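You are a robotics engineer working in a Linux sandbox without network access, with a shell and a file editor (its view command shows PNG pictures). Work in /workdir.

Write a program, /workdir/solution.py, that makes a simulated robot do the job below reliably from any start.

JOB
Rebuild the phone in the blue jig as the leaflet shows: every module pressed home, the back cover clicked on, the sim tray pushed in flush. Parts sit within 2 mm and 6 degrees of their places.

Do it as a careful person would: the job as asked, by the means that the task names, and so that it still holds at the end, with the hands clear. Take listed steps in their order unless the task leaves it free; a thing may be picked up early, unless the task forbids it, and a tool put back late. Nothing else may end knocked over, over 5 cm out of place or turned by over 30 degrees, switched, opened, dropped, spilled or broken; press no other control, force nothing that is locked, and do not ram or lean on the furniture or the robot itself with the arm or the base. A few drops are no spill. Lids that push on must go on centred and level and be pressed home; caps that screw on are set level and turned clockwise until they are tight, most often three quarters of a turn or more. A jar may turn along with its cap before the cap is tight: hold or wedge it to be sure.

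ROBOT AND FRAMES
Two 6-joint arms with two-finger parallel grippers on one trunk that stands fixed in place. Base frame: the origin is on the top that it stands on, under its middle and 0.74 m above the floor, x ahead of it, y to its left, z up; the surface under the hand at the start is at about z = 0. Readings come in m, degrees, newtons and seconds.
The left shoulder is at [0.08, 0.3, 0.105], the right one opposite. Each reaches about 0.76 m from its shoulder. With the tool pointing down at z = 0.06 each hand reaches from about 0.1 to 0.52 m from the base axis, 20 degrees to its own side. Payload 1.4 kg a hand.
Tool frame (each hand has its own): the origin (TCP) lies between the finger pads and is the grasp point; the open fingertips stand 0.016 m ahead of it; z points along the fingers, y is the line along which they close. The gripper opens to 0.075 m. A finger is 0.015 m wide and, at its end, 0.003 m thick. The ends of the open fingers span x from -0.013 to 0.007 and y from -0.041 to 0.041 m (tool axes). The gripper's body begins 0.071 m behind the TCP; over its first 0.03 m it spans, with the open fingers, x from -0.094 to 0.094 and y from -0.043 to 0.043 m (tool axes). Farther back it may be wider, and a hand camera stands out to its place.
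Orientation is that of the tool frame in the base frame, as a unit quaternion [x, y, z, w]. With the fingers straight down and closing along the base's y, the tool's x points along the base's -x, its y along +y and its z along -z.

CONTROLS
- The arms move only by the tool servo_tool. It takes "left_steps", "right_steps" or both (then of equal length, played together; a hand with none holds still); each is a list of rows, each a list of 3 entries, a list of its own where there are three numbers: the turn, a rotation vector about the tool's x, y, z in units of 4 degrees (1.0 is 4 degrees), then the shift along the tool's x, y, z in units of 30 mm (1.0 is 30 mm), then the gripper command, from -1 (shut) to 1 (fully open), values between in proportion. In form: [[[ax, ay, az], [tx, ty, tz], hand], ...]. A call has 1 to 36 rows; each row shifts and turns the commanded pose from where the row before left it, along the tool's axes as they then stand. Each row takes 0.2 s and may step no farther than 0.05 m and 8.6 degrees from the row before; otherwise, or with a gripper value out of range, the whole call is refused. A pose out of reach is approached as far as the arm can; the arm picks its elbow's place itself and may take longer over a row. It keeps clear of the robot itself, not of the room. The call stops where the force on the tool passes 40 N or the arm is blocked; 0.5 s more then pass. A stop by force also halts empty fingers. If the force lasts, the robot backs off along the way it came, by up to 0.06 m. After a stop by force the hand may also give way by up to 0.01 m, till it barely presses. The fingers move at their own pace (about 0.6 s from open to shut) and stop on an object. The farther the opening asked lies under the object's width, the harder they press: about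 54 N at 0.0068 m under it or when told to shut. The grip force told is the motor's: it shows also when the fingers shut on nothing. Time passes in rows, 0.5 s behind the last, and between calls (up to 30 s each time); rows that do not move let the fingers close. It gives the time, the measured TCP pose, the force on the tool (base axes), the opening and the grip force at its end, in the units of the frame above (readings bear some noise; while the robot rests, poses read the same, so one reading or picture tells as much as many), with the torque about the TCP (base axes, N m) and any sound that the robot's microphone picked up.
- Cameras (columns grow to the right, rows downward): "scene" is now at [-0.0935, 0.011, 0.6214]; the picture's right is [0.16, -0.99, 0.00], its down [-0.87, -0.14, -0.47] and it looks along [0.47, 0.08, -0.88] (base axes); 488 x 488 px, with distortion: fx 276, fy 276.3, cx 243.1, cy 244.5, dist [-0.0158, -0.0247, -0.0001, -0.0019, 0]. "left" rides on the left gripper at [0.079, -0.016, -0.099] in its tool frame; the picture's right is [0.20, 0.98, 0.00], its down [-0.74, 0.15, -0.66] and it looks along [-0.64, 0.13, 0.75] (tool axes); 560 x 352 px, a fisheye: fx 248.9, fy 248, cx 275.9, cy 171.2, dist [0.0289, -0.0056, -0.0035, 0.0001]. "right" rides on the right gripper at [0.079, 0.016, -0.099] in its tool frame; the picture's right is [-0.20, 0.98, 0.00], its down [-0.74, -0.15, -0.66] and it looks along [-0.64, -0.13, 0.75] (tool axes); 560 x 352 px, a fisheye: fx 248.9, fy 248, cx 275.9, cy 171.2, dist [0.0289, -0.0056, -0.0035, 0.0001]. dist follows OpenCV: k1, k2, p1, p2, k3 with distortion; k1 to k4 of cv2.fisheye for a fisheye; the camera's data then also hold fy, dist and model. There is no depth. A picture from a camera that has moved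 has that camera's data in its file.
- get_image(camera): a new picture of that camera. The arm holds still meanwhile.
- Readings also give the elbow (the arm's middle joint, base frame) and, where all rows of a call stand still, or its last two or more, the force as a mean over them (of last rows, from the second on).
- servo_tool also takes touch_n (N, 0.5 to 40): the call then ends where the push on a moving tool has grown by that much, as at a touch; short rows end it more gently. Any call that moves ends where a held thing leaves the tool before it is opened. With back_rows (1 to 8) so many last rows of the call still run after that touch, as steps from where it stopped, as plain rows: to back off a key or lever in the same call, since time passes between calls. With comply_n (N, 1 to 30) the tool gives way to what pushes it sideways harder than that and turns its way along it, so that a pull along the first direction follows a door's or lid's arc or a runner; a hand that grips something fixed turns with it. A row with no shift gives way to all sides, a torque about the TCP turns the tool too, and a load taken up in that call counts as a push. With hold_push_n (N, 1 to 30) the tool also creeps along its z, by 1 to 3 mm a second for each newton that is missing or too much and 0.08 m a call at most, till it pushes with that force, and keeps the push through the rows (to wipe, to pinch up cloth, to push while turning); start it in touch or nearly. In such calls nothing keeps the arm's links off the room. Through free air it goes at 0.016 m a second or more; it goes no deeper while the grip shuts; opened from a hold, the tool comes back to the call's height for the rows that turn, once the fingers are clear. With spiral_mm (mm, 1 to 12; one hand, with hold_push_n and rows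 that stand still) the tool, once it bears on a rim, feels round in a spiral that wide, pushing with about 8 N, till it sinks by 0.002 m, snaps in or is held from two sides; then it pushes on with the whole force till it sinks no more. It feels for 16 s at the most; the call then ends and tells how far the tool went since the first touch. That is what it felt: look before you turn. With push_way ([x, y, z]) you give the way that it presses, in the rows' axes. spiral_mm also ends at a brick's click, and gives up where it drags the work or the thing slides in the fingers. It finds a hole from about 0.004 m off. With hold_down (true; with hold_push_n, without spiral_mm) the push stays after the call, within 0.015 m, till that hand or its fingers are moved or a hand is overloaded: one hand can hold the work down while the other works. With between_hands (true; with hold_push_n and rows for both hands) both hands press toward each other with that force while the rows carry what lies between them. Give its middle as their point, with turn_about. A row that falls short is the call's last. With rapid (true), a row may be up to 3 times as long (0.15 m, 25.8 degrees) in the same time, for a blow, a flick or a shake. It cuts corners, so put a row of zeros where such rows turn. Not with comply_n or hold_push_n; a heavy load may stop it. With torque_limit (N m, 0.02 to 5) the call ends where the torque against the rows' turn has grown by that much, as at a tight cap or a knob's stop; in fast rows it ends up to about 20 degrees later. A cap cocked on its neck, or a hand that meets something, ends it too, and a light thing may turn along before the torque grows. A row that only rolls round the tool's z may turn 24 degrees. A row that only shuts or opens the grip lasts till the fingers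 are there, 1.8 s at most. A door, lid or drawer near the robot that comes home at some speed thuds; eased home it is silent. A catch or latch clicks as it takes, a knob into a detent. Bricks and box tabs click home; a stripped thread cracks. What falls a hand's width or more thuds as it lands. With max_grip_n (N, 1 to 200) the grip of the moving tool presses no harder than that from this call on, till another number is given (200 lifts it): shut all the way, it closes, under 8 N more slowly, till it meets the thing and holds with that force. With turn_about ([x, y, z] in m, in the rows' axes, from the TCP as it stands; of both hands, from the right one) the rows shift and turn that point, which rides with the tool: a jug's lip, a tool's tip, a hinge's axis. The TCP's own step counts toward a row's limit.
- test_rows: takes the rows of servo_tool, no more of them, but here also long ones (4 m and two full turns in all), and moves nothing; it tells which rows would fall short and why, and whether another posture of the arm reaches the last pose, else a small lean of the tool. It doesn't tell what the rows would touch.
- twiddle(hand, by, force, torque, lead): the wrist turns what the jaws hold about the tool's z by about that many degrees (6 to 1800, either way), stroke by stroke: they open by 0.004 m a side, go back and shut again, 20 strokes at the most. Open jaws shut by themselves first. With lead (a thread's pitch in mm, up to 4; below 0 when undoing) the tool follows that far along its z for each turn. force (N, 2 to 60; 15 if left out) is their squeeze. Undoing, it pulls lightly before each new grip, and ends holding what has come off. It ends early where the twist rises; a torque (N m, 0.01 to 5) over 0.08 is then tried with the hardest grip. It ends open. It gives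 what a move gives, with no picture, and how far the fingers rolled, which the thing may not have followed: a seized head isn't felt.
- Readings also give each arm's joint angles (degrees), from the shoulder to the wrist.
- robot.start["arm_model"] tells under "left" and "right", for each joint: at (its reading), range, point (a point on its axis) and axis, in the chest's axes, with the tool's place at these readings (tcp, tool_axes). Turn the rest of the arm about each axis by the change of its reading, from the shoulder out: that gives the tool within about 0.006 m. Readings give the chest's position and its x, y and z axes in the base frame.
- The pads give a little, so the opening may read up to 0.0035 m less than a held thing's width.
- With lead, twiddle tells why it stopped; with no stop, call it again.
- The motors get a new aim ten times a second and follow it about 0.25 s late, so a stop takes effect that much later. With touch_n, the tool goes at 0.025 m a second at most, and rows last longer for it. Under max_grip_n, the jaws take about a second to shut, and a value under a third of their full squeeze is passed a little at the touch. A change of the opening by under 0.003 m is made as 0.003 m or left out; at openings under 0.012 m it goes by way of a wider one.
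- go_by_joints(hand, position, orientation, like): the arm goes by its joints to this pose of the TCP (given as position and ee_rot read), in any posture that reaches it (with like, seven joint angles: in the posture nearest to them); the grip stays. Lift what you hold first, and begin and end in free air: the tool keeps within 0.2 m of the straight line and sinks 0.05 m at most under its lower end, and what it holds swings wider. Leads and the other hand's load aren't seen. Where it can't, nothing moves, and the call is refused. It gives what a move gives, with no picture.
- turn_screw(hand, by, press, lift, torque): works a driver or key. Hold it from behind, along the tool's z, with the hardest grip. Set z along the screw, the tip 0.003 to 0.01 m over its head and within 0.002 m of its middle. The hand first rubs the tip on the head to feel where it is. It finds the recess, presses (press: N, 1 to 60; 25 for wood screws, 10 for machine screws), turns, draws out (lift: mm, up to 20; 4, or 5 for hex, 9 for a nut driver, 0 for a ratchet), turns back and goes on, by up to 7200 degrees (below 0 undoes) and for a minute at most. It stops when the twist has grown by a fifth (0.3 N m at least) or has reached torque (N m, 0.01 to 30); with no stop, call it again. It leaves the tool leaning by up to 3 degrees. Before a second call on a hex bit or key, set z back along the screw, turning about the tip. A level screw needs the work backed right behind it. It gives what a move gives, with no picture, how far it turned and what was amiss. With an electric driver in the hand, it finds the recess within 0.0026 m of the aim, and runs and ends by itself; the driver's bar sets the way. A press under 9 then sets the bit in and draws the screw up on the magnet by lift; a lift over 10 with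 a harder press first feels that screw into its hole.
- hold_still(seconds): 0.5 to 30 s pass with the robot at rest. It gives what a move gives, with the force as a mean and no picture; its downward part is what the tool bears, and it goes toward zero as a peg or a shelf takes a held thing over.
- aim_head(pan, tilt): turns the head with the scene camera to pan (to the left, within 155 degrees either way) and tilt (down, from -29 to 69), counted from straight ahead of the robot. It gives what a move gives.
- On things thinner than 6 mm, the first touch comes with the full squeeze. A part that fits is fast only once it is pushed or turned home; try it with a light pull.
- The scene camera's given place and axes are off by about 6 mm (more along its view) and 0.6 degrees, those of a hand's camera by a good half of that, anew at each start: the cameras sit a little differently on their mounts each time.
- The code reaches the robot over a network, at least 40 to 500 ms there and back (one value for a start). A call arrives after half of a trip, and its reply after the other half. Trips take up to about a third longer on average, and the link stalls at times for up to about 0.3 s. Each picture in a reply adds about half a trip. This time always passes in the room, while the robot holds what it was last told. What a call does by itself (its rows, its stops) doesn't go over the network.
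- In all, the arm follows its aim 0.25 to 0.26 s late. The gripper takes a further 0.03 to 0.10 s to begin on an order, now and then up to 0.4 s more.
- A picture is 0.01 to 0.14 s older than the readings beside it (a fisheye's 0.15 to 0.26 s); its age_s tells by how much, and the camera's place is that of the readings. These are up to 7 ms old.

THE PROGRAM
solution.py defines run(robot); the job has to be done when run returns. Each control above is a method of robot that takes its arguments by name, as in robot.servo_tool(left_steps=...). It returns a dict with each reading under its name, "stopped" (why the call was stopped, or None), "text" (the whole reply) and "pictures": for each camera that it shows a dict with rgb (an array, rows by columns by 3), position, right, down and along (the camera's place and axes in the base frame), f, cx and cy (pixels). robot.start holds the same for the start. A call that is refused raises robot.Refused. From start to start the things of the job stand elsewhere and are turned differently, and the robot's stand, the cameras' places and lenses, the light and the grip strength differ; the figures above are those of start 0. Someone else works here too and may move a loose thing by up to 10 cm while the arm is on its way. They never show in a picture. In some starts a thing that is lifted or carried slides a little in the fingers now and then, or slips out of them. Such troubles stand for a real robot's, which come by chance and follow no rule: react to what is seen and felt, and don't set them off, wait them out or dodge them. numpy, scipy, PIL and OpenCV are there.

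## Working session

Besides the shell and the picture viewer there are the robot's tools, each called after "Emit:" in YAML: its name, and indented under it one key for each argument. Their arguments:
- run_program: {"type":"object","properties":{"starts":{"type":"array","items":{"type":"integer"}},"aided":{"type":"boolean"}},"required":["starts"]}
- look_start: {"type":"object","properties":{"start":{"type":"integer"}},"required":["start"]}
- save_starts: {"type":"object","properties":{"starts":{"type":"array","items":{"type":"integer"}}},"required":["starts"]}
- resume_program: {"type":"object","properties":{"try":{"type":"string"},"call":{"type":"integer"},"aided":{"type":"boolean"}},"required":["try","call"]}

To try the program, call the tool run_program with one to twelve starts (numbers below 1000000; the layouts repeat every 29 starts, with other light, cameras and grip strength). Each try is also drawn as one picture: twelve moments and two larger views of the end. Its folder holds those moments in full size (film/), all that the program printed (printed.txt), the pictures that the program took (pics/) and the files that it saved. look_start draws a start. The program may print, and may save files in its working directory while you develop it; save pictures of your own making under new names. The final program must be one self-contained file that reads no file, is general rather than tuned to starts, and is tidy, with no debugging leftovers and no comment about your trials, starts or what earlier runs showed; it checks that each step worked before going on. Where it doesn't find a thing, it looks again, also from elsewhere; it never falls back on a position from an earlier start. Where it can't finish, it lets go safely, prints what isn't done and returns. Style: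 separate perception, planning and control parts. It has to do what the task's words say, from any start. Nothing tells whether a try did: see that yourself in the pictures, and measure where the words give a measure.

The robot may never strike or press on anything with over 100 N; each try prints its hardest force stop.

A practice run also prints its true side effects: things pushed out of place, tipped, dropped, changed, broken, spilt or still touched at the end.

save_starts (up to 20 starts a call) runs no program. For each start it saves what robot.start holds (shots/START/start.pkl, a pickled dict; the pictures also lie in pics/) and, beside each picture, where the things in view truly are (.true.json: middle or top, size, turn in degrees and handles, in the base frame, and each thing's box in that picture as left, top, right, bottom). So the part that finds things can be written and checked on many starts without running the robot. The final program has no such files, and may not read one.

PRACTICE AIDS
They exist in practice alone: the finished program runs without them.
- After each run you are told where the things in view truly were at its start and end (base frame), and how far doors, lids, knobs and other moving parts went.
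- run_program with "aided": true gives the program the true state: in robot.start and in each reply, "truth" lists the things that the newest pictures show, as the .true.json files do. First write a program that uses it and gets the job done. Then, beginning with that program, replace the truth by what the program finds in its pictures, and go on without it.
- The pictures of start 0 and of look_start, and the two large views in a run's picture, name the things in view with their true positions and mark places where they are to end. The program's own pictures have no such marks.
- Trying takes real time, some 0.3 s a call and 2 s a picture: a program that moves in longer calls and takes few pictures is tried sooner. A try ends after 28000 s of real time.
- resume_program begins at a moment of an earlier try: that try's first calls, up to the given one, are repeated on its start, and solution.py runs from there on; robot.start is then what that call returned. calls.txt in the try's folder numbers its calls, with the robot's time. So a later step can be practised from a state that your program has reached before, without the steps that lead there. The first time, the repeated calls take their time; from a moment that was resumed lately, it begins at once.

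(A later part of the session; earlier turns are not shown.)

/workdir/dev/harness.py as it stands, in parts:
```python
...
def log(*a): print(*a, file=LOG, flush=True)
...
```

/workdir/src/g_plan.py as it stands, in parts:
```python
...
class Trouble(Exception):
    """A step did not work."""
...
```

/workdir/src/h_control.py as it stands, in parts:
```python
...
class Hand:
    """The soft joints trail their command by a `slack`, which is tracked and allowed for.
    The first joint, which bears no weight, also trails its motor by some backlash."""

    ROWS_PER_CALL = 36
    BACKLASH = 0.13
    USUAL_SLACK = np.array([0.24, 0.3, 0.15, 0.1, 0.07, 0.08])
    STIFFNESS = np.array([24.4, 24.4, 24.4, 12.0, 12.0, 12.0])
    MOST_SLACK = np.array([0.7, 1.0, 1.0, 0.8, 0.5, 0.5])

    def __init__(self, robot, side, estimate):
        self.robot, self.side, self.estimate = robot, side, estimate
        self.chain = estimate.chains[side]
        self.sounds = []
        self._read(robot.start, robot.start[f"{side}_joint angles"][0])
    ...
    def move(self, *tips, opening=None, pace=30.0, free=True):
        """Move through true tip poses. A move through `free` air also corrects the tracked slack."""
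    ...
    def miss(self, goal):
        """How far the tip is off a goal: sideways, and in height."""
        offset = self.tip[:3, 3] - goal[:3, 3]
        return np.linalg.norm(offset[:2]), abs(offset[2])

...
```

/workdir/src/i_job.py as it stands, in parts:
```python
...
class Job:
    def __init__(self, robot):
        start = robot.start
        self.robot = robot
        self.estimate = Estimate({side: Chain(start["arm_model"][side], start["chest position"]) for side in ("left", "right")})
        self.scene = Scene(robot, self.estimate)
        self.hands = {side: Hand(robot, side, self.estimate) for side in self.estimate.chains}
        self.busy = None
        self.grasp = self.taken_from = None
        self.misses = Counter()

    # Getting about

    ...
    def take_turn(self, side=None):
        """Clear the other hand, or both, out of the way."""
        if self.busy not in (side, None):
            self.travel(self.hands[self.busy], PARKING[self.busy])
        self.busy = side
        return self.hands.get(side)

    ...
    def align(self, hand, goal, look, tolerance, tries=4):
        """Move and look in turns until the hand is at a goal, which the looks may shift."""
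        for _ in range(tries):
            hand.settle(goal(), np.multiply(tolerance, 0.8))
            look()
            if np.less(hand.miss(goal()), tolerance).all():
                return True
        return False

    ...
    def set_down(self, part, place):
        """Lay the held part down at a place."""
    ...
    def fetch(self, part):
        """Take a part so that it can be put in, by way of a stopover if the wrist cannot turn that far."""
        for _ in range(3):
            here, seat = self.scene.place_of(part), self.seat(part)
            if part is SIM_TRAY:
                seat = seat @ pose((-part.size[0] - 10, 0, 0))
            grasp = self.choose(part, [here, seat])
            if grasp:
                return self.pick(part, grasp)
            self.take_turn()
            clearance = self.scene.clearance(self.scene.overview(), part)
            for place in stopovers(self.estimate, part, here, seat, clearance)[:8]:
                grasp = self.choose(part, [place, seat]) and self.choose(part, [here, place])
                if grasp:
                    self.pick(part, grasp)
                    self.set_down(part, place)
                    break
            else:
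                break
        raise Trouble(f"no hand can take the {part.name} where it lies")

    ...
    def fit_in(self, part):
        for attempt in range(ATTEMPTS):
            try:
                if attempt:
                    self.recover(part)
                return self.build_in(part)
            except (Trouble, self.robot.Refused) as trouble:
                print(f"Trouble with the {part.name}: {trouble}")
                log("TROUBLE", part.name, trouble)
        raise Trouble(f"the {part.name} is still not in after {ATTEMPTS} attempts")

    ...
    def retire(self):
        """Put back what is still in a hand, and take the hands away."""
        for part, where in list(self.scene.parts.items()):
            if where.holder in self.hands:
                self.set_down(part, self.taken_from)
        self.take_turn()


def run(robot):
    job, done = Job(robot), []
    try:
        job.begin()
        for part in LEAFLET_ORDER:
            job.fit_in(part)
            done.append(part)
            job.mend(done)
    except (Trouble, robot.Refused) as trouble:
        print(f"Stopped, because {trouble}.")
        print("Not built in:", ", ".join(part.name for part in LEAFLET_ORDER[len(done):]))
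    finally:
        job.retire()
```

```bash
cd /workdir && cat build.sh dev/harness.py dev/exp12.py dev/exp15.py dev/exp16.py dev/core.py
```

```text
#!/bin/bash
# build.sh [experiment]  : with an argument appends the harness and dev/<experiment>.py; without, strips the dev lines
cd /workdir
if [ -n "$1" ]; then cat src/*.py dev/harness.py dev/$1.py > solution.py
else cat src/*.py | grep -vE '^ *log\(|# dev$' > solution.py; fi
python -m py_compile solution.py && rm -rf __pycache__


import pickle, time, os
np.set_printoptions(suppress=True, linewidth=220, precision=2)
LOG = open('log.txt', 'w')
def log(*a): print(*a, file=LOG, flush=True)
JOB = []
RESUME = open('/workdir/dev/resume.txt').read().split() if os.path.exists('/workdir/dev/resume.txt') else []
class Spy:
    def __init__(s, robot):
        s.r = robot; s.start = robot.start; s.Refused = robot.Refused; s.n = 0; s.pics = 0; s.rec = []; s.truth = robot.start.get('truth'); s.looks = {}; s.states = {}; s.saved = None
        if RESUME:
            d = pickle.load(open('/workdir/runs/%s/states.pkl' % RESUME[0], 'rb')); s.n = int(RESUME[1]); s.start = d['start']; s.saved = d['states'][s.n]; s.pics = s.saved['pics']
    def __getattr__(s, name):
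        def call(**k):
            t = time.time(); r = getattr(s.r, name)(**k); s.n += 1
            if r.get('truth'): s.truth = r['truth']
            s.rec.append((name, k, {a: b for a, b in r.items()}))
            if name == 'get_image': s.pics += 1; log('   #%d picture %d %s' % (s.n, s.pics, k['camera'])); return r
            if name == 'test_rows': log('   #%d test' % s.n, r['text'][:150].replace('\n', ' ')); return r
            h = 'left' if 'left_steps' in k or k.get('hand') == 'left' else 'right'
            extra = [l[:110] for l in r['text'].split('\n') if not l.startswith(('clock', 'left_', 'right_', 'chest', 'head', 'left joints', 'right joints'))]
            log('   #%d %s %s rows %d %s t=%.1f F=%s op=%.1f gf=%s' % (s.n, name[:5], h, len(k.get(h + '_steps', [])), {a: b for a, b in k.items() if not a.endswith('_steps')} or '', r['clock'], r[h + '_force'], r[h + '_opening'] * 1000, r[h + '_grip_force']), 'NOTE %s' % extra if extra else '')
            return r
        return call
    def save(s):
        pickle.dump(dict(start=s.start, rec=s.rec, looks=s.looks, first_pic=s.saved['pics'] if s.saved else 0), open('rec.pkl', 'wb'))
        pickle.dump(dict(start=s.start, states=s.states), open('states.pkl', 'wb'))
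def snap(scene, hand, name, focus=None, k=3):
    image, bodies = scene.last
    w = window_of(hand.lens, [focus or bodies[0]], 25 if focus else 8)
    if min(p.stop - p.start for p in w) < 8: return
    s = Comparison(hand.lens, image, bodies, w)
    im = np.hstack([((a.clip(0, 255) / 255) ** 0.7 * 255)[::-1, ::-1, ::-1] for a in (s.seen, s.model)]).astype(np.uint8)
    cv2.imwrite(name + '.png', cv2.resize(im, None, fx=k, fy=k, interpolation=cv2.INTER_CUBIC))
def true_of(robot, name):
    for t in robot.truth or []:
        if name in t['name'] and 'centre' in t: return np.array(t['centre']) * 1000, (t['yaw'] + 270) % 360 - 180, t['tilt'], np.array(t['foot_top_z']) * 1000
real_run = run
def run(robot):
    robot = Spy(robot)
    try: main(robot)
    finally:
        if JOB: robot.states[robot.n] = state_of(JOB[0], robot); log('== @%d end' % robot.n)
        robot.save()
def state_of(job, robot):
    return pickle.loads(pickle.dumps(dict(pics=robot.pics, state=job.estimate.state, cov=job.estimate.covariance, busy=job.busy, grasp=job.grasp and vars(job.grasp), taken_from=job.taken_from, afar=job.scene.from_afar, head=job.scene.head_turn,
        hands={k: {a: b for a, b in vars(h).items() if a not in ('robot', 'estimate', 'chain', 'lens')} for k, h in job.hands.items()},
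        parts={p.name: vars(w) for p, w in job.scene.parts.items()})))
def restore(job, robot):
    d = robot.saved
    if not d: return False
    n = len(d['state']); job.estimate.state[:n] = d['state']; job.estimate.covariance[:n, :n] = d['cov']; job.busy = (d['busy'] or [None])[0] if isinstance(d['busy'], list) else d['busy']
    if d.get('grasp'): job.grasp = Grasp(**d['grasp'])
    job.taken_from = d.get('taken_from'); job.scene.from_afar = d.get('afar', {}); job.scene.head_turn = d.get('head', 0)
    for k, h in d['hands'].items(): vars(job.hands[k]).update(h)
    job.scene.parts.update({p: Whereabouts(**d['parts'][p.name]) for p in LEAFLET_ORDER if p.name in d['parts']})
    return True
def instrument(job, robot, snaps=True):
    JOB.append(job); S = job.scene; E = job.estimate; old = S.look
    def look(hand, fixture, part=None, freedom=None, **k):
        t = time.time(); before = hand.tip; r = old(hand, fixture, part, freedom, **k)
        a = S.last[1][0]; b = S.last[1][2] if len(S.last[1]) > 2 else None
        msg = 'L%d %s m%.2f s%.1f jump %s tip %s' % (robot.pics, fixture[:3], a.match, getattr(E, 'surprise', -1), (hand.tip - before)[:3, 3].round(1), (inverse(E.place(fixture)) @ hand.tip)[:3, 3].round(1))
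        if b is not None and b.covariance is not None:
            ref = flat_pose(*part.seat) if fixture == 'jig' else flat_pose(*part.post[:2], POST_TOP) if part.post else np.eye(4)
            msg += ' | m%.2f e%.2f px%d rel %s' % (b.match, b.evidence, b.pixels, twist_of(inverse(a.pose @ ref) @ b.pose).round(1))
        tr = true_of(robot, part.name) if part is not None and robot.truth else None
        if tr: msg += ' TRUE %s %.0f tilt %s' % (tr[0], tr[1], tr[2])
        log(msg)
        robot.looks[robot.pics] = dict(side=hand.side, fixture=fixture, part=part and part.name, call=robot.n, anchor=a.pose, subject=None if b is None else b.pose, mount=hand.mount, opening=hand.opening, parts={p.name: dict(vars(w)) for p, w in S.parts.items()}, truth=robot.truth, angles=hand.angles, tip=hand.tip, place=E.place(fixture))
        if snaps and (b is not None or part is not None): snap(S, hand, 'L%03d' % robot.pics, b or a, 3 if b else 2)
        return r
    S.look = look
    for name in [n for n in vars(Job) if not n.startswith('_') and n not in ('seat', 'travel', 'align', 'take_turn', 'look', 'reachable', 'watch_load', 'watch_part', 'mend', 'build_in') and callable(vars(Job)[n])]:
        def wrapped(*a, _f=getattr(job, name), _n=name, **k):
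            robot.states[robot.n] = state_of(job, robot)
            log('== @%d' % robot.n, _n, *[getattr(x, 'name', None) or (x.side + ' yaw %.0f pitch %.0f' % (yaw_of(x.pose @ pose(turn=(0, 180, 0))), -np.degrees(np.arcsin(x.pose[2, 0]))) + ' cost %.1f' % x.cost if isinstance(x, Grasp) else '') for x in a], 'wall %.0f' % (time.time() - T0)); return _f(*a, **k)
        setattr(job, name, wrapped)
T0 = time.time()
def main(robot):
    job = Job(robot); instrument(job, robot); restored = restore(job, robot)
    first = LEAFLET_ORDER.index(next(p for p in LEAFLET_ORDER if p.name.startswith(RESUME[2].replace('_', ' ')))) if len(RESUME) > 2 else 0
    last = LEAFLET_ORDER.index(next(p for p in LEAFLET_ORDER if p.name.startswith(RESUME[3].replace('_', ' ')))) if len(RESUME) > 3 else 12
    try:
        restored or job.begin()
        for i, part in list(enumerate(LEAFLET_ORDER))[first:last + 1]:
            job.fit_in(part)
            job.mend(LEAFLET_ORDER[:i + 1])
            log('RESULT', part.name, true_of(robot, part.name), true_of(robot, 'phone frame'))
    except (Trouble, robot.Refused) as t:
        log('STOPPED', t); print('STOPPED', t)
    job.retire()
def main(robot):
    # the whole job, with about half of the parts dropped once on their way
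    job = Job(robot); instrument(job, robot); restored = restore(job, robot)
    rng = np.random.default_rng(int(abs(robot.start['left_position'][2]) * 1e5) + 1)
    to_drop = set() if RESUME else {p for p in LEAFLET_ORDER if rng.random() < DROP_RATE or p.name in ALWAYS}
    first = LEAFLET_ORDER.index(next(p for p in LEAFLET_ORDER if p.name.startswith(RESUME[2].replace('_', ' ')))) if len(RESUME) > 2 else 0
    last = LEAFLET_ORDER.index(next(p for p in LEAFLET_ORDER if p.name.startswith(RESUME[3].replace('_', ' ')))) if len(RESUME) > 3 else 12
    travel = job.travel
    def faulty(hand, goal, opening=None):
        part = next((p for p in to_drop if job.scene.parts[p].holder == hand.side), None)
        if part is None: return travel(hand, goal, opening)
        to_drop.remove(part)
        hand.move(at_height(hand.tip, TRAVEL_HEIGHT), pace=10)
        cmds = hand._lead(hand._path([at_height(goal, TRAVEL_HEIGHT - 5)], 30))[:33]; k = int(rng.integers(1, len(cmds) + 1))
        rows = hand._rows((cmds + cmds[-1:] * 2)[:k + 2])
        for row in rows[hand.side + '_steps'][k:]: row[2] = min(1, 2 * (job.grasp.width + 8) / 75 - 1)
        reply = robot.servo_tool(**rows); hand._read(reply, hand.angles[0]); hand.slack = np.zeros(6); hand.asked_opening = hand.opening
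        log('DROP', part.name, k, len(cmds), hand.tip[:3, 3])
        raise Trouble('injected drop')
    job.travel = faulty
    restored or job.begin()
    for i, part in list(enumerate(LEAFLET_ORDER))[first:last + 1]:
        try:
            if len(RESUME) > 4 and i == first: job.recover(part)
            job.fit_in(part)
            job.mend(LEAFLET_ORDER[:i + 1])
        except (Trouble, robot.Refused) as t:
            log('STOPPED', t); job.retire()
        log('RESULT', part.name, true_of(robot, part.name), true_of(robot, 'phone frame'))
    job.retire()
DROP_RATE = 0.45; ALWAYS = ()
ATTEMPTS = 4
def main(robot):
    # every part is dropped, often turned over, and then pictured from far and near
    job = Job(robot); instrument(job, robot, False); job.begin(); rng = np.random.default_rng(int(abs(robot.start['left_position'][2]) * 1e5) + 2)
    shots = []
    def shoot(hand, part, centre, kind):
        state = state_of(job, robot); image = hand.picture()
        shots.append(dict(state=state, image=image.astype(np.uint8), side=hand.side, part=part.name, centre=centre, kind=kind, truth=true_of(robot, part.name), frame=true_of(robot, 'phone frame'), n=robot.pics))
        pickle.dump(dict(start=robot.start, shots=shots), open('shots.pkl', 'wb'))
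    for part in LEAFLET_ORDER:
        try:
            job.fetch(part); hand = job.hands[job.grasp.side]
            hand.move(at_height(hand.tip, TRAVEL_HEIGHT), pace=10)
            seat = job.seat(part)[:3, 3]; share = rng.choice([rng.random(), 1.0], p=(0.65, 0.35))
            goal = hand.tip; goal[:2, 3] += share * (seat[:2] + rng.normal(0, 14, 2) - goal[:2, 3])
            options = [raised(goal, 30) @ pose(turn=(0, a, 0)) for a in rng.permutation([-75, 75])] if rng.random() < 0.55 and part is not BACK_COVER else []
            options = [t for t in options if strain(job.estimate, hand.side, [[t]])[0] < np.inf and hand.can_reach(raised(goal, 30), t)]
            if options: hand.move(raised(hand.tip, 30), raised(goal, 30), options[0])
            else: hand.move(goal)
            hand.grip(job.grasp.width + 8)
            centre = hand.tip[:3, 3] * (1, 1, 0) + np.r_[rng.normal(0, 25, 2), 0]
            if options: hand.move(raised(goal, 30))
            job.scene.note(part, flat_pose(*centre[:2])); t = None
            for side, tip in [v for v in viewpoints(job.estimate, centre) if v[0] == hand.side][:4]:
                if sum(s['part'] == part.name for s in shots) < 2 and job.reachable(side, [tip]):
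                    job.travel(hand, tip, WIDEST); shoot(hand, part, centre, 'far'); t = shots[-1]['truth'] or t
            log('DROP', part.name, bool(options), t)
            if t is not None:
                n = 0
                for yaw in rng.permutation(8) * 45:
                    tip = flat_pose(*t[0][:2], 0, yaw) @ hand_pose((12, 0, TRAVEL_HEIGHT - 4), 0)
                    if n < 2 and strain(job.estimate, hand.side, [[tip]])[0] < 9 and job.reachable(hand.side, [tip]):
                        job.travel(hand, tip, WIDEST); shoot(hand, part, t[0], 'near'); n += 1
            job.scene.parts[part] = Whereabouts(part.name, np.eye(4)); job.estimate.put(part.name, flat_pose(900, 900))
        except (Trouble, robot.Refused) as t: log('TROUBLE', t)
    job.take_turn()
import sys,os,glob,time
sys.path.insert(0,'/workdir/dev')
from view import *
import numpy as np
np.set_printoptions(suppress=True,linewidth=200,precision=2)
for f in sorted(glob.glob('/workdir/src/*.py')): exec(compile(open(f).read(),f,'exec'))
def campose(pic):
    T=np.eye(4); R=np.c_[pic['right'],pic['down'],pic['along']]
    T[:3,:3]=Rotation.from_matrix(R).as_matrix(); T[:3,3]=np.array(pic['position'])*1000
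    return T
def ortho(lens,img,T,xr,yr,z,k=8):
    # T: cam<-body ; picture with +X up and +Y left
    X,Y=np.meshgrid(np.arange(xr[1],xr[0],-1/k),np.arange(yr[1],yr[0],-1/k),indexing='ij')
    uv=lens.project(carry(T,np.stack([X,Y,np.full_like(X,z)],-1))).astype(np.float32)
    return cv2.remap(img,uv[...,0],uv[...,1],cv2.INTER_CUBIC)
def grid(im,xr,yr,k,step=10,alpha=0.35):
    im=np.ascontiguousarray(np.clip(im,0,255).astype(np.uint8)); o=im.copy()
    for x in range(int(np.ceil(xr[0]/step))*step,int(xr[1])+1,step):
        r=int(round((xr[1]-x)*k)); cv2.line(o,(0,r),(im.shape[1],r),(255,255,0),1); cv2.putText(im,str(x),(2,r-2),0,0.45,(255,0,0),1)
    for y in range(int(np.ceil(yr[0]/step))*step,int(yr[1])+1,step):
        c=int(round((yr[1]-y)*k)); cv2.line(o,(c,0),(c,im.shape[0]),(255,255,0),1); cv2.putText(im,str(y),(c+2,im.shape[0]-4),0,0.45,(255,0,0),1)
    return cv2.addWeighted(im,1-alpha,o,alpha,0)
LOGS=[]
def log(*a): LOGS.append(a)
```

```bash
cd /workdir && cp -r src dev/src_0600 && python - <<'E'
import re
p='src/h_control.py'; s=open(p).read()
s=s.replace('''        for _ in range(tries):
            if np.less(self.miss(goal), tolerance).all():
                break
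            self.move(goal, pace=6)
''','''        for moves in range(tries):
            if np.less(self.miss(goal), tolerance).all():
                break
            log("MISS", moves, np.round(self.miss(goal), 1)) if moves and max(self.miss(goal)) > 2.2 else None
            if moves >= 2 and max(self.miss(goal)) > self.BLOCKED:
                raise Trouble(f"something is in the {self.side} hand's way")
            self.move(goal, pace=6)
''')
s=s.replace('''    BACKLASH = 0.13
''','''    BLOCKED = 4.0
    BACKLASH = 0.13
''')
open(p,'w').write(s)
p='src/i_job.py'; s=open(p).read()
s=s.replace('''        self.misses = Counter()
''','''        self.misses = Counter()
        self.mishaps = (Trouble, robot.Refused, ValueError, cv2.error)
''')
s=s.replace('''            except (Trouble, self.robot.Refused) as trouble:
''','''            except self.mishaps as trouble:
''')
s=s.replace('''        for part, where in list(self.scene.parts.items()):
            if where.holder in self.hands:
                self.set_down(part, self.taken_from)
        self.take_turn()
''','''        for _ in range(3):
            try:
                for part, where in list(self.scene.parts.items()):
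                    if where.holder in self.hands:
                        self.set_down(part, self.taken_from)
                return self.take_turn()
            except self.mishaps as trouble:
                print(f"Trouble in taking the hands away: {trouble}")
''')
s=s.replace('''    except (Trouble, robot.Refused) as trouble:
        print(f"Stopped''','''    except job.mishaps as trouble:
        print(f"Stopped''')
s=s.replace('''    finally:
        job.retire()''','''    job.retire()''')
open(p,'w').write(s)
E
./build.sh exp12 && ls dev/resume.txt; ls runs | tail -30
```

```text
013_start1
014_start1
015_start1
016_start1
017_start1
018_start1
019_start1
020_start1
021_start1
022_start2
022_start5
022_start8
022_start9
023_start8
024_start30
024_start36
024_start39
024_start43
025_start30
026_start39
027_start31
027_start32
027_start33
027_start35
028_start40
028_start41
029_start44
029_start45
029_start46
029_start47
ls: cannot access 'dev/resume.txt': No such file or directory
```

Emit:
run_program:
  starts: [59,61,62,64,65,71]
  aided: true

```text
start 59: the program ran to its end; ended at 633 s after 566 calls; force stops 0; side effects: none; picture: runs/030_start59/film.png
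truly, at the start (base frame, m): earpiece middle [0.404, 0.253, 0.017], turned -88.0 degrees; vibration motor middle [0.353, -0.192, 0.017], turned -74.0 degrees; phone battery middle [0.288, -0.184, 0.017], turned -74.0 degrees; loaded sim tray middle [0.347, 0.225, 0.015], turned -88.0 degrees; main board middle [0.299, 0.282, 0.016], turned -88.0 degrees; shield plate middle [0.29, 0.224, 0.015], turned -88.0 degrees; radio shield middle [0.406, 0.215, 0.015], turned -88.0 degrees; large camera middle [0.361, 0.29, 0.018], turned -88.0 degrees; small camera middle [0.403, 0.291, 0.018], turned -88.0 degrees; port board middle [0.307, -0.247, 0.016], turned -74.0 degrees; loudspeaker middle [0.364, -0.231, 0.017], turned -74.0 degrees; link strip middle [0.395, -0.174, 0.017], turned -74.0 degrees; back cover middle [0.416, 0.036, 0.004], turned -89.0 degrees; board rest middle [0.344, 0.253, 0.008], turned -88.0 degrees; thumb nut middle [0.418, 0.39, 0.015], turned 90.0 degrees; beeper middle [0.362, 0.394, 0.014], turned -90.0 degrees
truly, at the end (base frame, m): loaded sim tray middle [0.303, 0.049, 0.025], turned -90.0 degrees; back cover middle [0.318, 0.02, 0.031], turned -90.0 degrees; socket clamp middle [0.272, 0.408, 0.016], turned -90.0 degrees; coin battery middle [0.332, 0.394, 0.016], turned -90.0 degrees; board rest middle [0.344, 0.253, 0.008], turned -88.0 degrees; beeper middle [0.362, 0.394, 0.014], turned -90.0 degrees; chip rest middle [0.308, 0.44, 0.01], turned -90.0 degrees; flash drive middle [0.324, 0.458, 0.016], turned -90.0 degrees; hard disk middle [0.36, 0.47, 0.056], turned 0.0 degrees; processor middle [0.266, 0.48, 0.017], turned -90.0 degrees; thumb nut middle [0.418, 0.39, 0.015], turned 90.0 degrees; module rest middle [0.339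, -0.194, 0.007], turned -74.0 degrees; thumb nut middle [0.478, 0.39, 0.015], turned 90.0 degrees; open phone frame middle [0.318, 0.02, 0.026], turned -90.0 degrees; computer test frame middle [0.333, 0.68, 0.025], turned -90.0 degrees; heat sink middle [0.488, 0.62, 0.006], turned -90.0 degrees

start 61: the program ran to its end; ended at 681 s after 588 calls; force stops 0; side effects: none; picture: runs/030_start61/film.png
truly, at the start (base frame, m): earpiece middle [0.358, 0.204, 0.017], turned -82.0 degrees; vibration motor middle [0.366, -0.199, 0.017], turned -86.0 degrees; phone battery middle [0.305, -0.177, 0.017], turned -86.0 degrees; loaded sim tray middle [0.304, 0.17, 0.015], turned -82.0 degrees; main board middle [0.25, 0.221, 0.016], turned -82.0 degrees; shield plate middle [0.248, 0.163, 0.015], turned -82.0 degrees; radio shield middle [0.363, 0.166, 0.015], turned -82.0 degrees; large camera middle [0.311, 0.236, 0.018], turned -82.0 degrees; small camera middle [0.353, 0.241, 0.018], turned -82.0 degrees; port board middle [0.31, -0.243, 0.016], turned -86.0 degrees; loudspeaker middle [0.369, -0.239, 0.017], turned -86.0 degrees; link strip middle [0.412, -0.19, 0.017], turned -86.0 degrees; back cover middle [0.178, -0.081, 0.004], turned -83.0 degrees; thumb nut middle [0.418, 0.39, 0.015], turned 90.0 degrees; beeper middle [0.362, 0.394, 0.014], turned -90.0 degrees; coin battery middle [0.332, 0.394, 0.016], turned -90.0 degrees
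truly, at the end (base frame, m): back cover middle [0.318, 0.02, 0.031], turned -90.0 degrees; socket clamp middle [0.272, 0.408, 0.016], turned -90.0 degrees; coin battery middle [0.332, 0.394, 0.016], turned -90.0 degrees; beeper middle [0.362, 0.394, 0.014], turned -90.0 degrees; chip rest middle [0.308, 0.44, 0.01], turned -90.0 degrees; flash drive middle [0.324, 0.458, 0.016], turned -90.0 degrees; processor middle [0.266, 0.48, 0.017], turned -90.0 degrees; hard disk middle [0.36, 0.47, 0.056], turned 0.0 degrees; board rest middle [0.298, 0.198, 0.008], turned -82.0 degrees; module rest middle [0.352, -0.198, 0.007], turned -86.0 degrees; thumb nut middle [0.418, 0.39, 0.015], turned 90.0 degrees; thumb nut middle [0.478, 0.39, 0.015], turned 90.0 degrees; open phone frame middle [0.318, 0.02, 0.026], turned -90.0 degrees; computer test frame middle [0.333, 0.68, 0.025], turned -90.0 degrees; heat sink middle [0.488, 0.62, 0.006], turned -90.0 degrees; yellow cloth middle [0.274, -0.721, 0.003], its own corners [[0.094, -0.567, 0.003], [0.12, -0.888, 0.003], [0.443, -0.869, 0.003], [0.417, -0.547, 0.003]], 100% lying open

start 62: the program ran to its end; ended at 728 s after 659 calls; force stops 0; side effects: none; picture: runs/030_start62/film.png
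truly, at the start (base frame, m): earpiece middle [0.407, 0.189, 0.017], turned -76.0 degrees; vibration motor middle [0.27, -0.243, 0.017], turned -82.0 degrees; phone battery middle [0.207, -0.225, 0.017], turned -82.0 degrees; loaded sim tray middle [0.357, 0.15, 0.015], turned -76.0 degrees; main board middle [0.298, 0.195, 0.016], turned -76.0 degrees; shield plate middle [0.302, 0.136, 0.015], turned -76.0 degrees; radio shield middle [0.417, 0.153, 0.015], turned -76.0 degrees; large camera middle [0.357, 0.216, 0.018], turned -76.0 degrees; small camera middle [0.398, 0.226, 0.018], turned -76.0 degrees; port board middle [0.217, -0.291, 0.016], turned -82.0 degrees; loudspeaker middle [0.275, -0.283, 0.017], turned -82.0 degrees; link strip middle [0.314, -0.231, 0.017], turned -82.0 degrees; back cover middle [0.392, -0.051, 0.004], turned 77.0 degrees; thumb nut middle [0.368, 0.34, 0.015], turned 90.0 degrees; thumb nut middle [0.428, 0.34, 0.015], turned 90.0 degrees; beeper middle [0.312, 0.344, 0.014], turned -90.0 degrees
truly, at the end (base frame, m): back cover middle [0.268, -0.03, 0.031], turned -90.0 degrees; socket clamp middle [0.222, 0.358, 0.016], turned -90.0 degrees; coin battery middle [0.282, 0.344, 0.016], turned -90.0 degrees; hard disk middle [0.31, 0.42, 0.056], turned 0.0 degrees; beeper middle [0.312, 0.344, 0.014], turned -90.0 degrees; chip rest middle [0.258, 0.39, 0.01], turned -90.0 degrees; flash drive middle [0.274, 0.408, 0.016], turned -90.0 degrees; processor middle [0.216, 0.43, 0.017], turned -90.0 degrees; module rest middle [0.255, -0.243, 0.007], turned -82.0 degrees; thumb nut middle [0.368, 0.34, 0.015], turned 90.0 degrees; thumb nut middle [0.428, 0.34, 0.015], turned 90.0 degrees; board rest middle [0.349, 0.177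, 0.008], turned -76.0 degrees; open phone frame middle [0.268, -0.03, 0.026], turned -90.0 degrees; computer test frame middle [0.283, 0.63, 0.025], turned -90.0 degrees; heat sink middle [0.438, 0.57, 0.006], turned -90.0 degrees; phone leaflet middle [0.565, -0.028, 0.133], turned -91.0 degrees

start 64: the program ran to its end; ended at 701 s after 554 calls; force stops 0; side effects: none; picture: runs/030_start64/film.png
truly, at the start (base frame, m): earpiece middle [0.29, 0.242, 0.017], turned -71.0 degrees; phone battery middle [0.139, -0.156, 0.017], turned -73.0 degrees; loaded sim tray middle [0.244, 0.198, 0.015], turned -71.0 degrees; main board middle [0.181, 0.237, 0.016], turned -71.0 degrees; shield plate middle [0.191, 0.179, 0.015], turned -71.0 degrees; radio shield middle [0.303, 0.206, 0.015], turned -71.0 degrees; large camera middle [0.238, 0.264, 0.018], turned -71.0 degrees; small camera middle [0.278, 0.278, 0.018], turned -71.0 degrees; port board middle [0.16, -0.218, 0.016], turned -73.0 degrees; loudspeaker middle [0.216, -0.201, 0.017], turned -73.0 degrees; link strip middle [0.246, -0.143, 0.017], turned -73.0 degrees; back cover middle [0.415, 0.139, 0.004], turned -83.0 degrees; thumb nut middle [0.368, 0.39, 0.015], turned 90.0 degrees; thumb nut middle [0.428, 0.39, 0.015], turned 90.0 degrees; beeper middle [0.312, 0.394, 0.014], turned -90.0 degrees; coin battery middle [0.282, 0.394, 0.016], turned -90.0 degrees
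truly, at the end (base frame, m): loaded sim tray middle [0.253, 0.049, 0.025], turned -90.0 degrees; back cover middle [0.268, 0.02, 0.031], turned -90.0 degrees; socket clamp middle [0.222, 0.408, 0.016], turned -90.0 degrees; coin battery middle [0.282, 0.394, 0.016], turned -90.0 degrees; beeper middle [0.312, 0.394, 0.014], turned -90.0 degrees; hard disk middle [0.31, 0.47, 0.056], turned 0.0 degrees; chip rest middle [0.258, 0.44, 0.01], turned -90.0 degrees; board rest middle [0.233, 0.224, 0.008], turned -71.0 degrees; flash drive middle [0.274, 0.458, 0.016], turned -90.0 degrees; thumb nut middle [0.368, 0.39, 0.015], turned 90.0 degrees; processor middle [0.216, 0.48, 0.017], turned -90.0 degrees; module rest middle [0.19, -0.165, 0.007], turned -73.0 degrees; thumb nut middle [0.428, 0.39, 0.015], turned 90.0 degrees; open phone frame middle [0.268, 0.02, 0.026], turned -90.0 degrees; heat sink middle [0.438, 0.62, 0.006], turned -90.0 degrees; computer test frame middle [0.283, 0.68, 0.025], turned -90.0 degrees
Trouble with the sim tray: the left hand did not get through: out of reach

start 65: the program ran to its end; ended at 602 s after 542 calls; force stops 0; side effects: none; picture: runs/030_start65/film.png
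truly, at the start (base frame, m): earpiece middle [0.383, 0.307, 0.017], turned -124.0 degrees; vibration motor middle [0.369, -0.035, 0.017], turned -86.0 degrees; phone battery middle [0.308, -0.013, 0.017], turned -86.0 degrees; loaded sim tray middle [0.32, 0.318, 0.015], turned -124.0 degrees; main board middle [0.314, 0.392, 0.016], turned -124.0 degrees; shield plate middle [0.273, 0.349, 0.015], turned -124.0 degrees; radio shield middle [0.362, 0.276, 0.015], turned -124.0 degrees; large camera middle [0.369, 0.362, 0.018], turned -124.0 degrees; small camera middle [0.404, 0.339, 0.018], turned -124.0 degrees; port board middle [0.313, -0.079, 0.016], turned -86.0 degrees; loudspeaker middle [0.372, -0.075, 0.017], turned -86.0 degrees; link strip middle [0.415, -0.026, 0.017], turned -86.0 degrees; back cover middle [0.443, 0.123, 0.004], turned 54.0 degrees; board rest middle [0.334, 0.342, 0.008], turned -124.0 degrees; open phone frame middle [0.318, 0.12, 0.026], turned -90.0 degrees; thumb nut middle [0.418, 0.49, 0.015], turned 90.0 degrees
truly, at the end (base frame, m): loaded sim tray middle [0.303, 0.149, 0.025], turned -91.0 degrees; back cover middle [0.318, 0.12, 0.031], turned -90.0 degrees; board rest middle [0.334, 0.342, 0.008], turned -124.0 degrees; socket clamp middle [0.272, 0.508, 0.016], turned -90.0 degrees; coin battery middle [0.332, 0.494, 0.016], turned -90.0 degrees; beeper middle [0.362, 0.494, 0.014], turned -90.0 degrees; open phone frame middle [0.318, 0.12, 0.026], turned -90.0 degrees; chip rest middle [0.308, 0.54, 0.01], turned -90.0 degrees; thumb nut middle [0.418, 0.49, 0.015], turned 90.0 degrees; flash drive middle [0.324, 0.558, 0.016], turned -90.0 degrees; hard disk middle [0.36, 0.57, 0.056], turned 0.0 degrees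; processor middle [0.266, 0.58, 0.017], turned -90.0 degrees; thumb nut middle [0.478, 0.49, 0.015], turned 90.0 degrees; yellow cloth middle [0.274, -0.621, 0.003], its own corners [[0.094, -0.467, 0.003], [0.12, -0.788, 0.003], [0.443, -0.769, 0.003], [0.417, -0.447, 0.003]], 100% lying open; module rest middle [0.355, -0.034, 0.007], turned -86.0 degrees; phone leaflet middle [0.627, 0.12, 0.133], turned -90.0 degrees

start 71: the program ran to its end; ended at 527 s after 426 calls; force stops 0; side effects: none; picture: runs/030_start71/film.png
truly, at the start (base frame, m): earpiece middle [0.307, 0.218, 0.017], turned -108.0 degrees; vibration motor middle [0.389, -0.185, 0.017], turned -64.0 degrees; phone battery middle [0.324, -0.189, 0.017], turned -64.0 degrees; loaded sim tray middle [0.244, 0.212, 0.015], turned -108.0 degrees; main board middle [0.217, 0.281, 0.016], turned -108.0 degrees; shield plate middle [0.19, 0.229, 0.015], turned -108.0 degrees; radio shield middle [0.296, 0.182, 0.015], turned -108.0 degrees; large camera middle [0.279, 0.267, 0.018], turned -108.0 degrees; small camera middle [0.319, 0.254, 0.018], turned -108.0 degrees; port board middle [0.354, -0.247, 0.016], turned -64.0 degrees; loudspeaker middle [0.407, -0.221, 0.017], turned -64.0 degrees; link strip middle [0.427, -0.159, 0.017], turned -64.0 degrees; back cover middle [0.428, 0.081, 0.004], turned -74.0 degrees; thumb nut middle [0.418, 0.39, 0.015], turned 90.0 degrees; beeper middle [0.362, 0.394, 0.014], turned -90.0 degrees; coin battery middle [0.332, 0.394, 0.016], turned -90.0 degrees
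truly, at the end (base frame, m): earpiece middle [0.301, 0.075, 0.028], turned -90.0 degrees; vibration motor middle [0.324, -0.023, 0.028], turned -91.0 degrees; phone battery middle [0.322, -0.189, 0.017], turned -63.0 degrees; loaded sim tray middle [0.244, 0.212, 0.015], turned -108.0 degrees; main board middle [0.318, 0.049, 0.029], turned -90.0 degrees; shield plate middle [0.308, 0.049, 0.031], turned -90.0 degrees; radio shield middle [0.333, 0.057, 0.031], turned -91.0 degrees; large camera middle [0.336, 0.075, 0.028], turned -89.0 degrees; small camera middle [0.32, 0.075, 0.028], turned -89.0 degrees; port board middle [0.318, -0.037, 0.027], turned -91.0 degrees; loudspeaker middle [0.304, -0.023, 0.028], turned -90.0 degrees; link strip middle [0.427, -0.159, 0.017], turned -64.0 degrees; back cover middle [0.428, 0.081, 0.004], turned -74.0 degrees; socket clamp middle [0.272, 0.408, 0.016], turned -90.0 degrees; board rest middle [0.251, 0.239, 0.008], turned -108.0 degrees; coin battery middle [0.332, 0.394, 0.016], turned -90.0 degrees
Trouble with the battery: the right hand did not get through: stopped in row 4 (right hand): the held thing left the tool; the commanded pose is now the measured one
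Trouble with the battery: the module rest is nowhere to be seen
Trouble with the battery: the module rest is nowhere to be seen
Trouble with the battery: the module rest is nowhere to be seen
Trouble with the battery: the module rest is nowhere to be seen
Trouble with the battery: the module rest is nowhere to be seen
STOPPED the battery is still not in after 6 attempts
```

```bash
cd /workdir; for s in 59 61 62 64 65 71; do echo "== $s"; grep -E "RESULT|TROUBLE|ADOPT|MISS [2-9]|pop" runs/030_start$s/log.txt | sed -e 's/array//g' | cut -c1-170; done
```

```text
== 59
RESULT port board (([318., -37.,  27.]), 0.0, 0, ([25., 30.])) (([318.,  20.,  26.]), 0.0, 0, ([22., 30.]))
RESULT main board (([318.,  49.,  29.]), 0.0, 0, ([28., 31.])) (([318.,  20.,  26.]), 0.0, 0, ([22., 30.]))
RESULT radio shield (([333.,  57.,  31.]), -1.0, 0, ([29., 32.])) (([318.,  20.,  26.]), 0.0, 0, ([22., 30.]))
RESULT shield plate (([308.,  49.,  31.]), -1.0, 0, ([29., 32.])) (([318.,  20.,  26.]), 0.0, 0, ([22., 30.]))
RESULT earpiece (([301.,  74.,  28.]), 1.0, 0, ([25., 31.])) (([318.,  20.,  26.]), 0.0, 0, ([22., 30.]))
RESULT small camera (([320.,  74.,  28.]), 1.0, 0, ([25., 32.])) (([318.,  20.,  26.]), 0.0, 0, ([22., 30.]))
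RESULT large camera (([336.,  75.,  28.]), 0.0, 0, ([25., 32.])) (([318.,  20.,  26.]), 0.0, 0, ([22., 30.]))
RESULT vibration motor (([324., -23.,  28.]), -1.0, 0, ([25., 31.])) (([318.,  20.,  26.]), 0.0, 0, ([22., 30.]))
RESULT loudspeaker (([304., -24.,  28.]), 1.0, 0, ([25., 31.])) (([318.,  20.,  26.]), 0.0, 0, ([22., 30.]))
RESULT battery (([313.,   7.,  28.]), 0.0, 0, ([25., 31.])) (([318.,  20.,  26.]), 0.0, 0, ([22., 30.]))
RESULT link strip (([341.,   2.,  30.]), 0.0, 0, ([27., 32.])) (([318.,  20.,  26.]), 0.0, 0, ([22., 30.]))
MISS 4 [0.8 2.7]
MISS 5 [0.7 2.7]
RESULT back cover (([318.,  20.,  31.]), 0.0, 0, ([28., 35.])) (([318.,  20.,  26.]), 0.0, 0, ([22., 30.]))
RESULT sim tray (([303.,  49.,  25.]), 0.0, 0, ([25., 26.])) (([318.,  20.,  26.]), 0.0, 0, ([22., 30.]))
== 61
RESULT port board (([318., -37.,  27.]), 0.0, 0, ([25., 30.])) (([318.,  20.,  26.]), 0.0, 0, ([22., 30.]))
RESULT main board (([318.,  49.,  29.]), 0.0, 0, ([28., 31.])) (([318.,  20.,  26.]), 0.0, 0, ([22., 30.]))
RESULT radio shield (([333.,  57.,  31.]), 0.0, 0, ([29., 32.])) (([318.,  20.,  26.]), 0.0, 0, ([22., 30.]))
RESULT shield plate (([308.,  49.,  31.]), 0.0, 0, ([29., 32.])) (([318.,  20.,  26.]), 0.0, 0, ([22., 30.]))
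RESULT earpiece (([301.,  74.,  28.]), 0.0, 0, ([25., 31.])) (([318.,  20.,  26.]), 0.0, 0, ([22., 30.]))
RESULT small camera (([320.,  74.,  28.]), 0.0, 0, ([25., 32.])) (([318.,  20.,  26.]), 0.0, 0, ([22., 30.]))
RESULT large camera (([336.,  74.,  28.]), 0.0, 0, ([25., 32.])) (([318.,  20.,  26.]), 0.0, 0, ([22., 30.]))
RESULT vibration motor (([324., -24.,  28.]), 0.0, 0, ([25., 31.])) (([318.,  20.,  26.]), 0.0, 0, ([22., 30.]))
RESULT loudspeaker (([304., -24.,  28.]), 0.0, 0, ([25., 31.])) (([318.,  20.,  26.]), 0.0, 0, ([22., 30.]))
RESULT battery (([312.,   8.,  28.]), 0.0, 0, ([25., 31.])) (([318.,  20.,  26.]), 0.0, 0, ([22., 30.]))
RESULT link strip (([340.,   2.,  30.]), 0.0, 0, ([27., 32.])) (([318.,  20.,  26.]), 0.0, 0, ([22., 30.]))
RESULT back cover (([318.,  20.,  31.]), 0.0, 0, ([28., 35.])) (([318.,  20.,  26.]), 0.0, 0, ([22., 30.]))
RESULT sim tray (([304.,  49.,  25.]), 0.0, 0, ([25., 26.])) (([318.,  20.,  26.]), 0.0, 0, ([22., 30.]))
== 62
RESULT port board (([268., -87.,  27.]), -1.0, 0, ([25., 30.])) (([268., -30.,  26.]), 0.0, 0, ([22., 30.]))
RESULT main board (([268.,  -1.,  29.]), 0.0, 0, ([28., 31.])) (([268., -30.,  26.]), 0.0, 0, ([22., 30.]))
MISS 2 [2.2 3.7]
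MISS 3 [1.9 3.5]
MISS 4 [1.8 3.5]
MISS 5 [1.8 3.4]
MISS 6 [0.5 3.2]
MISS 7 [0.8 3.1]
MISS 6 [0.8 2.4]
MISS 7 [0.9 2.2]
RESULT radio shield (([283.,   7.,  31.]), 1.0, 0, ([29., 32.])) (([268., -30.,  26.]), 0.0, 0, ([22., 30.]))
RESULT shield plate (([258.,  -1.,  31.]), 0.0, 0, ([29., 32.])) (([268., -30.,  26.]), 0.0, 0, ([22., 30.]))
RESULT earpiece (([251.,  24.,  28.]), 0.0, 0, ([25., 31.])) (([268., -30.,  26.]), 0.0, 0, ([22., 30.]))
RESULT small camera (([270.,  24.,  28.]), 1.0, 0, ([25., 32.])) (([268., -30.,  26.]), 0.0, 0, ([22., 30.]))
RESULT large camera (([286.,  24.,  28.]), 0.0, 0, ([25., 32.])) (([268., -30.,  26.]), 0.0, 0, ([22., 30.]))
RESULT vibration motor (([274., -74.,  28.]), -1.0, 0, ([25., 31.])) (([268., -30.,  26.]), 0.0, 0, ([22., 30.]))
RESULT loudspeaker (([254., -73.,  28.]), -1.0, 0, ([25., 31.])) (([268., -30.,  26.]), 0.0, 0, ([22., 30.]))
RESULT battery (([263., -43.,  28.]), 0.0, 0, ([25., 31.])) (([268., -30.,  26.]), 0.0, 0, ([22., 30.]))
RESULT link strip (([291., -48.,  30.]), 0.0, 0, ([27., 32.])) (([268., -30.,  26.]), 0.0, 0, ([22., 30.]))
RESULT back cover (([268., -30.,  31.]), 0.0, 0, ([28., 35.])) (([268., -30.,  26.]), 0.0, 0, ([22., 30.]))
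RESULT sim tray (([254.,  -1.,  25.]), 0.0, 0, ([25., 26.])) (([268., -30.,  26.]), 0.0, 0, ([22., 30.]))
== 64
RESULT port board (([268., -37.,  27.]), 0.0, 0, ([25., 30.])) (([268.,  20.,  26.]), 0.0, 0, ([22., 30.]))
RESULT main board (([268.,  49.,  29.]), 0.0, 0, ([28., 31.])) (([268.,  20.,  26.]), 0.0, 0, ([22., 30.]))
RESULT radio shield (([283.,  57.,  31.]), 0.0, 0, ([29., 32.])) (([268.,  20.,  26.]), 0.0, 0, ([22., 30.]))
RESULT shield plate (([258.,  49.,  31.]), 0.0, 0, ([29., 32.])) (([268.,  20.,  26.]), 0.0, 0, ([22., 30.]))
RESULT earpiece (([251.,  74.,  28.]), 0.0, 0, ([25., 31.])) (([268.,  20.,  26.]), 0.0, 0, ([22., 30.]))
RESULT small camera (([270.,  75.,  28.]), 0.0, 0, ([25., 32.])) (([268.,  20.,  26.]), 0.0, 0, ([22., 30.]))
RESULT large camera (([286.,  75.,  28.]), 0.0, 0, ([25., 32.])) (([268.,  20.,  26.]), 0.0, 0, ([22., 30.]))
RESULT vibration motor (([274., -23.,  28.]), 0.0, 0, ([25., 31.])) (([268.,  20.,  26.]), 0.0, 0, ([22., 30.]))
RESULT loudspeaker (([254., -23.,  28.]), 0.0, 0, ([25., 31.])) (([268.,  20.,  26.]), 0.0, 0, ([22., 30.]))
RESULT battery (([262.,   8.,  28.]), 0.0, 0, ([25., 31.])) (([268.,  20.,  26.]), 0.0, 0, ([22., 30.]))
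RESULT link strip (([290.,   2.,  30.]), 0.0, 0, ([27., 32.])) (([268.,  20.,  26.]), 0.0, 0, ([22., 30.]))
RESULT back cover (([268.,  20.,  31.]), 0.0, 0, ([28., 35.])) (([268.,  20.,  26.]), 0.0, 0, ([22., 30.]))
ADOPT [-1.26 -0.06 -0.99]
MISS 2 [2.3 1.8]
TROUBLE sim tray the left hand did not get through: out of reach
RESULT sim tray (([253.,  49.,  25.]), 0.0, 0, ([25., 26.])) (([268.,  20.,  26.]), 0.0, 0, ([22., 30.]))
== 65
RESULT port board (([318.,  63.,  27.]), 0.0, 0, ([25., 30.])) (([318., 120.,  26.]), 0.0, 0, ([22., 30.]))
RESULT main board (([318., 149.,  29.]), -1.0, 0, ([28., 31.])) (([318., 120.,  26.]), 0.0, 0, ([22., 30.]))
RESULT radio shield (([333., 157.,  31.]), 0.0, 0, ([29., 32.])) (([318., 120.,  26.]), 0.0, 0, ([22., 30.]))
RESULT shield plate (([308., 149.,  31.]), 0.0, 0, ([29., 32.])) (([318., 120.,  26.]), 0.0, 0, ([22., 30.]))
RESULT earpiece (([301., 174.,  28.]), 0.0, 0, ([25., 31.])) (([318., 120.,  26.]), 0.0, 0, ([22., 30.]))
RESULT small camera (([320., 174.,  28.]), 0.0, 0, ([25., 32.])) (([318., 120.,  26.]), 0.0, 0, ([22., 30.]))
RESULT large camera (([336., 174.,  28.]), -1.0, 0, ([25., 32.])) (([318., 120.,  26.]), 0.0, 0, ([22., 30.]))
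RESULT vibration motor (([324.,  76.,  28.]), 1.0, 0, ([25., 31.])) (([318., 120.,  26.]), 0.0, 0, ([22., 30.]))
MISS 3 [1.6 3.4]
RESULT loudspeaker (([304.,  76.,  28.]), 0.0, 0, ([25., 31.])) (([318., 120.,  26.]), 0.0, 0, ([22., 30.]))
RESULT battery (([313., 108.,  28.]), 0.0, 0, ([25., 31.])) (([318., 120.,  26.]), 0.0, 0, ([22., 30.]))
RESULT link strip (([340., 102.,  30.]), -1.0, 0, ([27., 32.])) (([318., 120.,  26.]), 0.0, 0, ([22., 30.]))
RESULT back cover (([318., 120.,  31.]), 0.0, 0, ([28., 35.])) (([318., 120.,  26.]), 0.0, 0, ([22., 30.]))
RESULT sim tray (([303., 149.,  25.]), -1.0, 0, ([25., 26.])) (([318., 120.,  26.]), 0.0, 0, ([22., 30.]))
== 71
RESULT port board (([318., -37.,  27.]), -1.0, 0, ([25., 30.])) (([318.,  20.,  26.]), 0.0, 0, ([22., 30.]))
RESULT main board (([318.,  49.,  29.]), 0.0, 0, ([28., 31.])) (([318.,  20.,  26.]), 0.0, 0, ([22., 30.]))
ADOPT [ 0.41 -0.02  0.28]
RESULT radio shield (([333.,  57.,  31.]), -1.0, 0, ([29., 32.])) (([318.,  20.,  26.]), 0.0, 0, ([22., 30.]))
RESULT shield plate (([308.,  49.,  31.]), 0.0, 0, ([29., 32.])) (([318.,  20.,  26.]), 0.0, 0, ([22., 30.]))
RESULT earpiece (([301.,  75.,  28.]), -1.0, 0, ([25., 31.])) (([318.,  20.,  26.]), 0.0, 0, ([22., 30.]))
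RESULT small camera (([320.,  75.,  28.]), 1.0, 0, ([25., 32.])) (([318.,  20.,  26.]), 0.0, 0, ([22., 30.]))
RESULT large camera (([336.,  75.,  28.]), 1.0, 0, ([25., 32.])) (([318.,  20.,  26.]), 0.0, 0, ([22., 30.]))
RESULT vibration motor (([324., -23.,  28.]), -1.0, 0, ([25., 31.])) (([318.,  20.,  26.]), 0.0, 0, ([22., 30.]))
RESULT loudspeaker (([304., -23.,  28.]), 0.0, 0, ([25., 31.])) (([318.,  20.,  26.]), 0.0, 0, ([22., 30.]))
TROUBLE battery the right hand did not get through: stopped in row 4 (right hand): the held thing left the tool; the commanded pose is now the measured one
TROUBLE battery the module rest is nowhere to be seen
TROUBLE battery the module rest is nowhere to be seen
TROUBLE battery the module rest is nowhere to be seen
TROUBLE battery the module rest is nowhere to be seen
TROUBLE battery the module rest is nowhere to be seen
```

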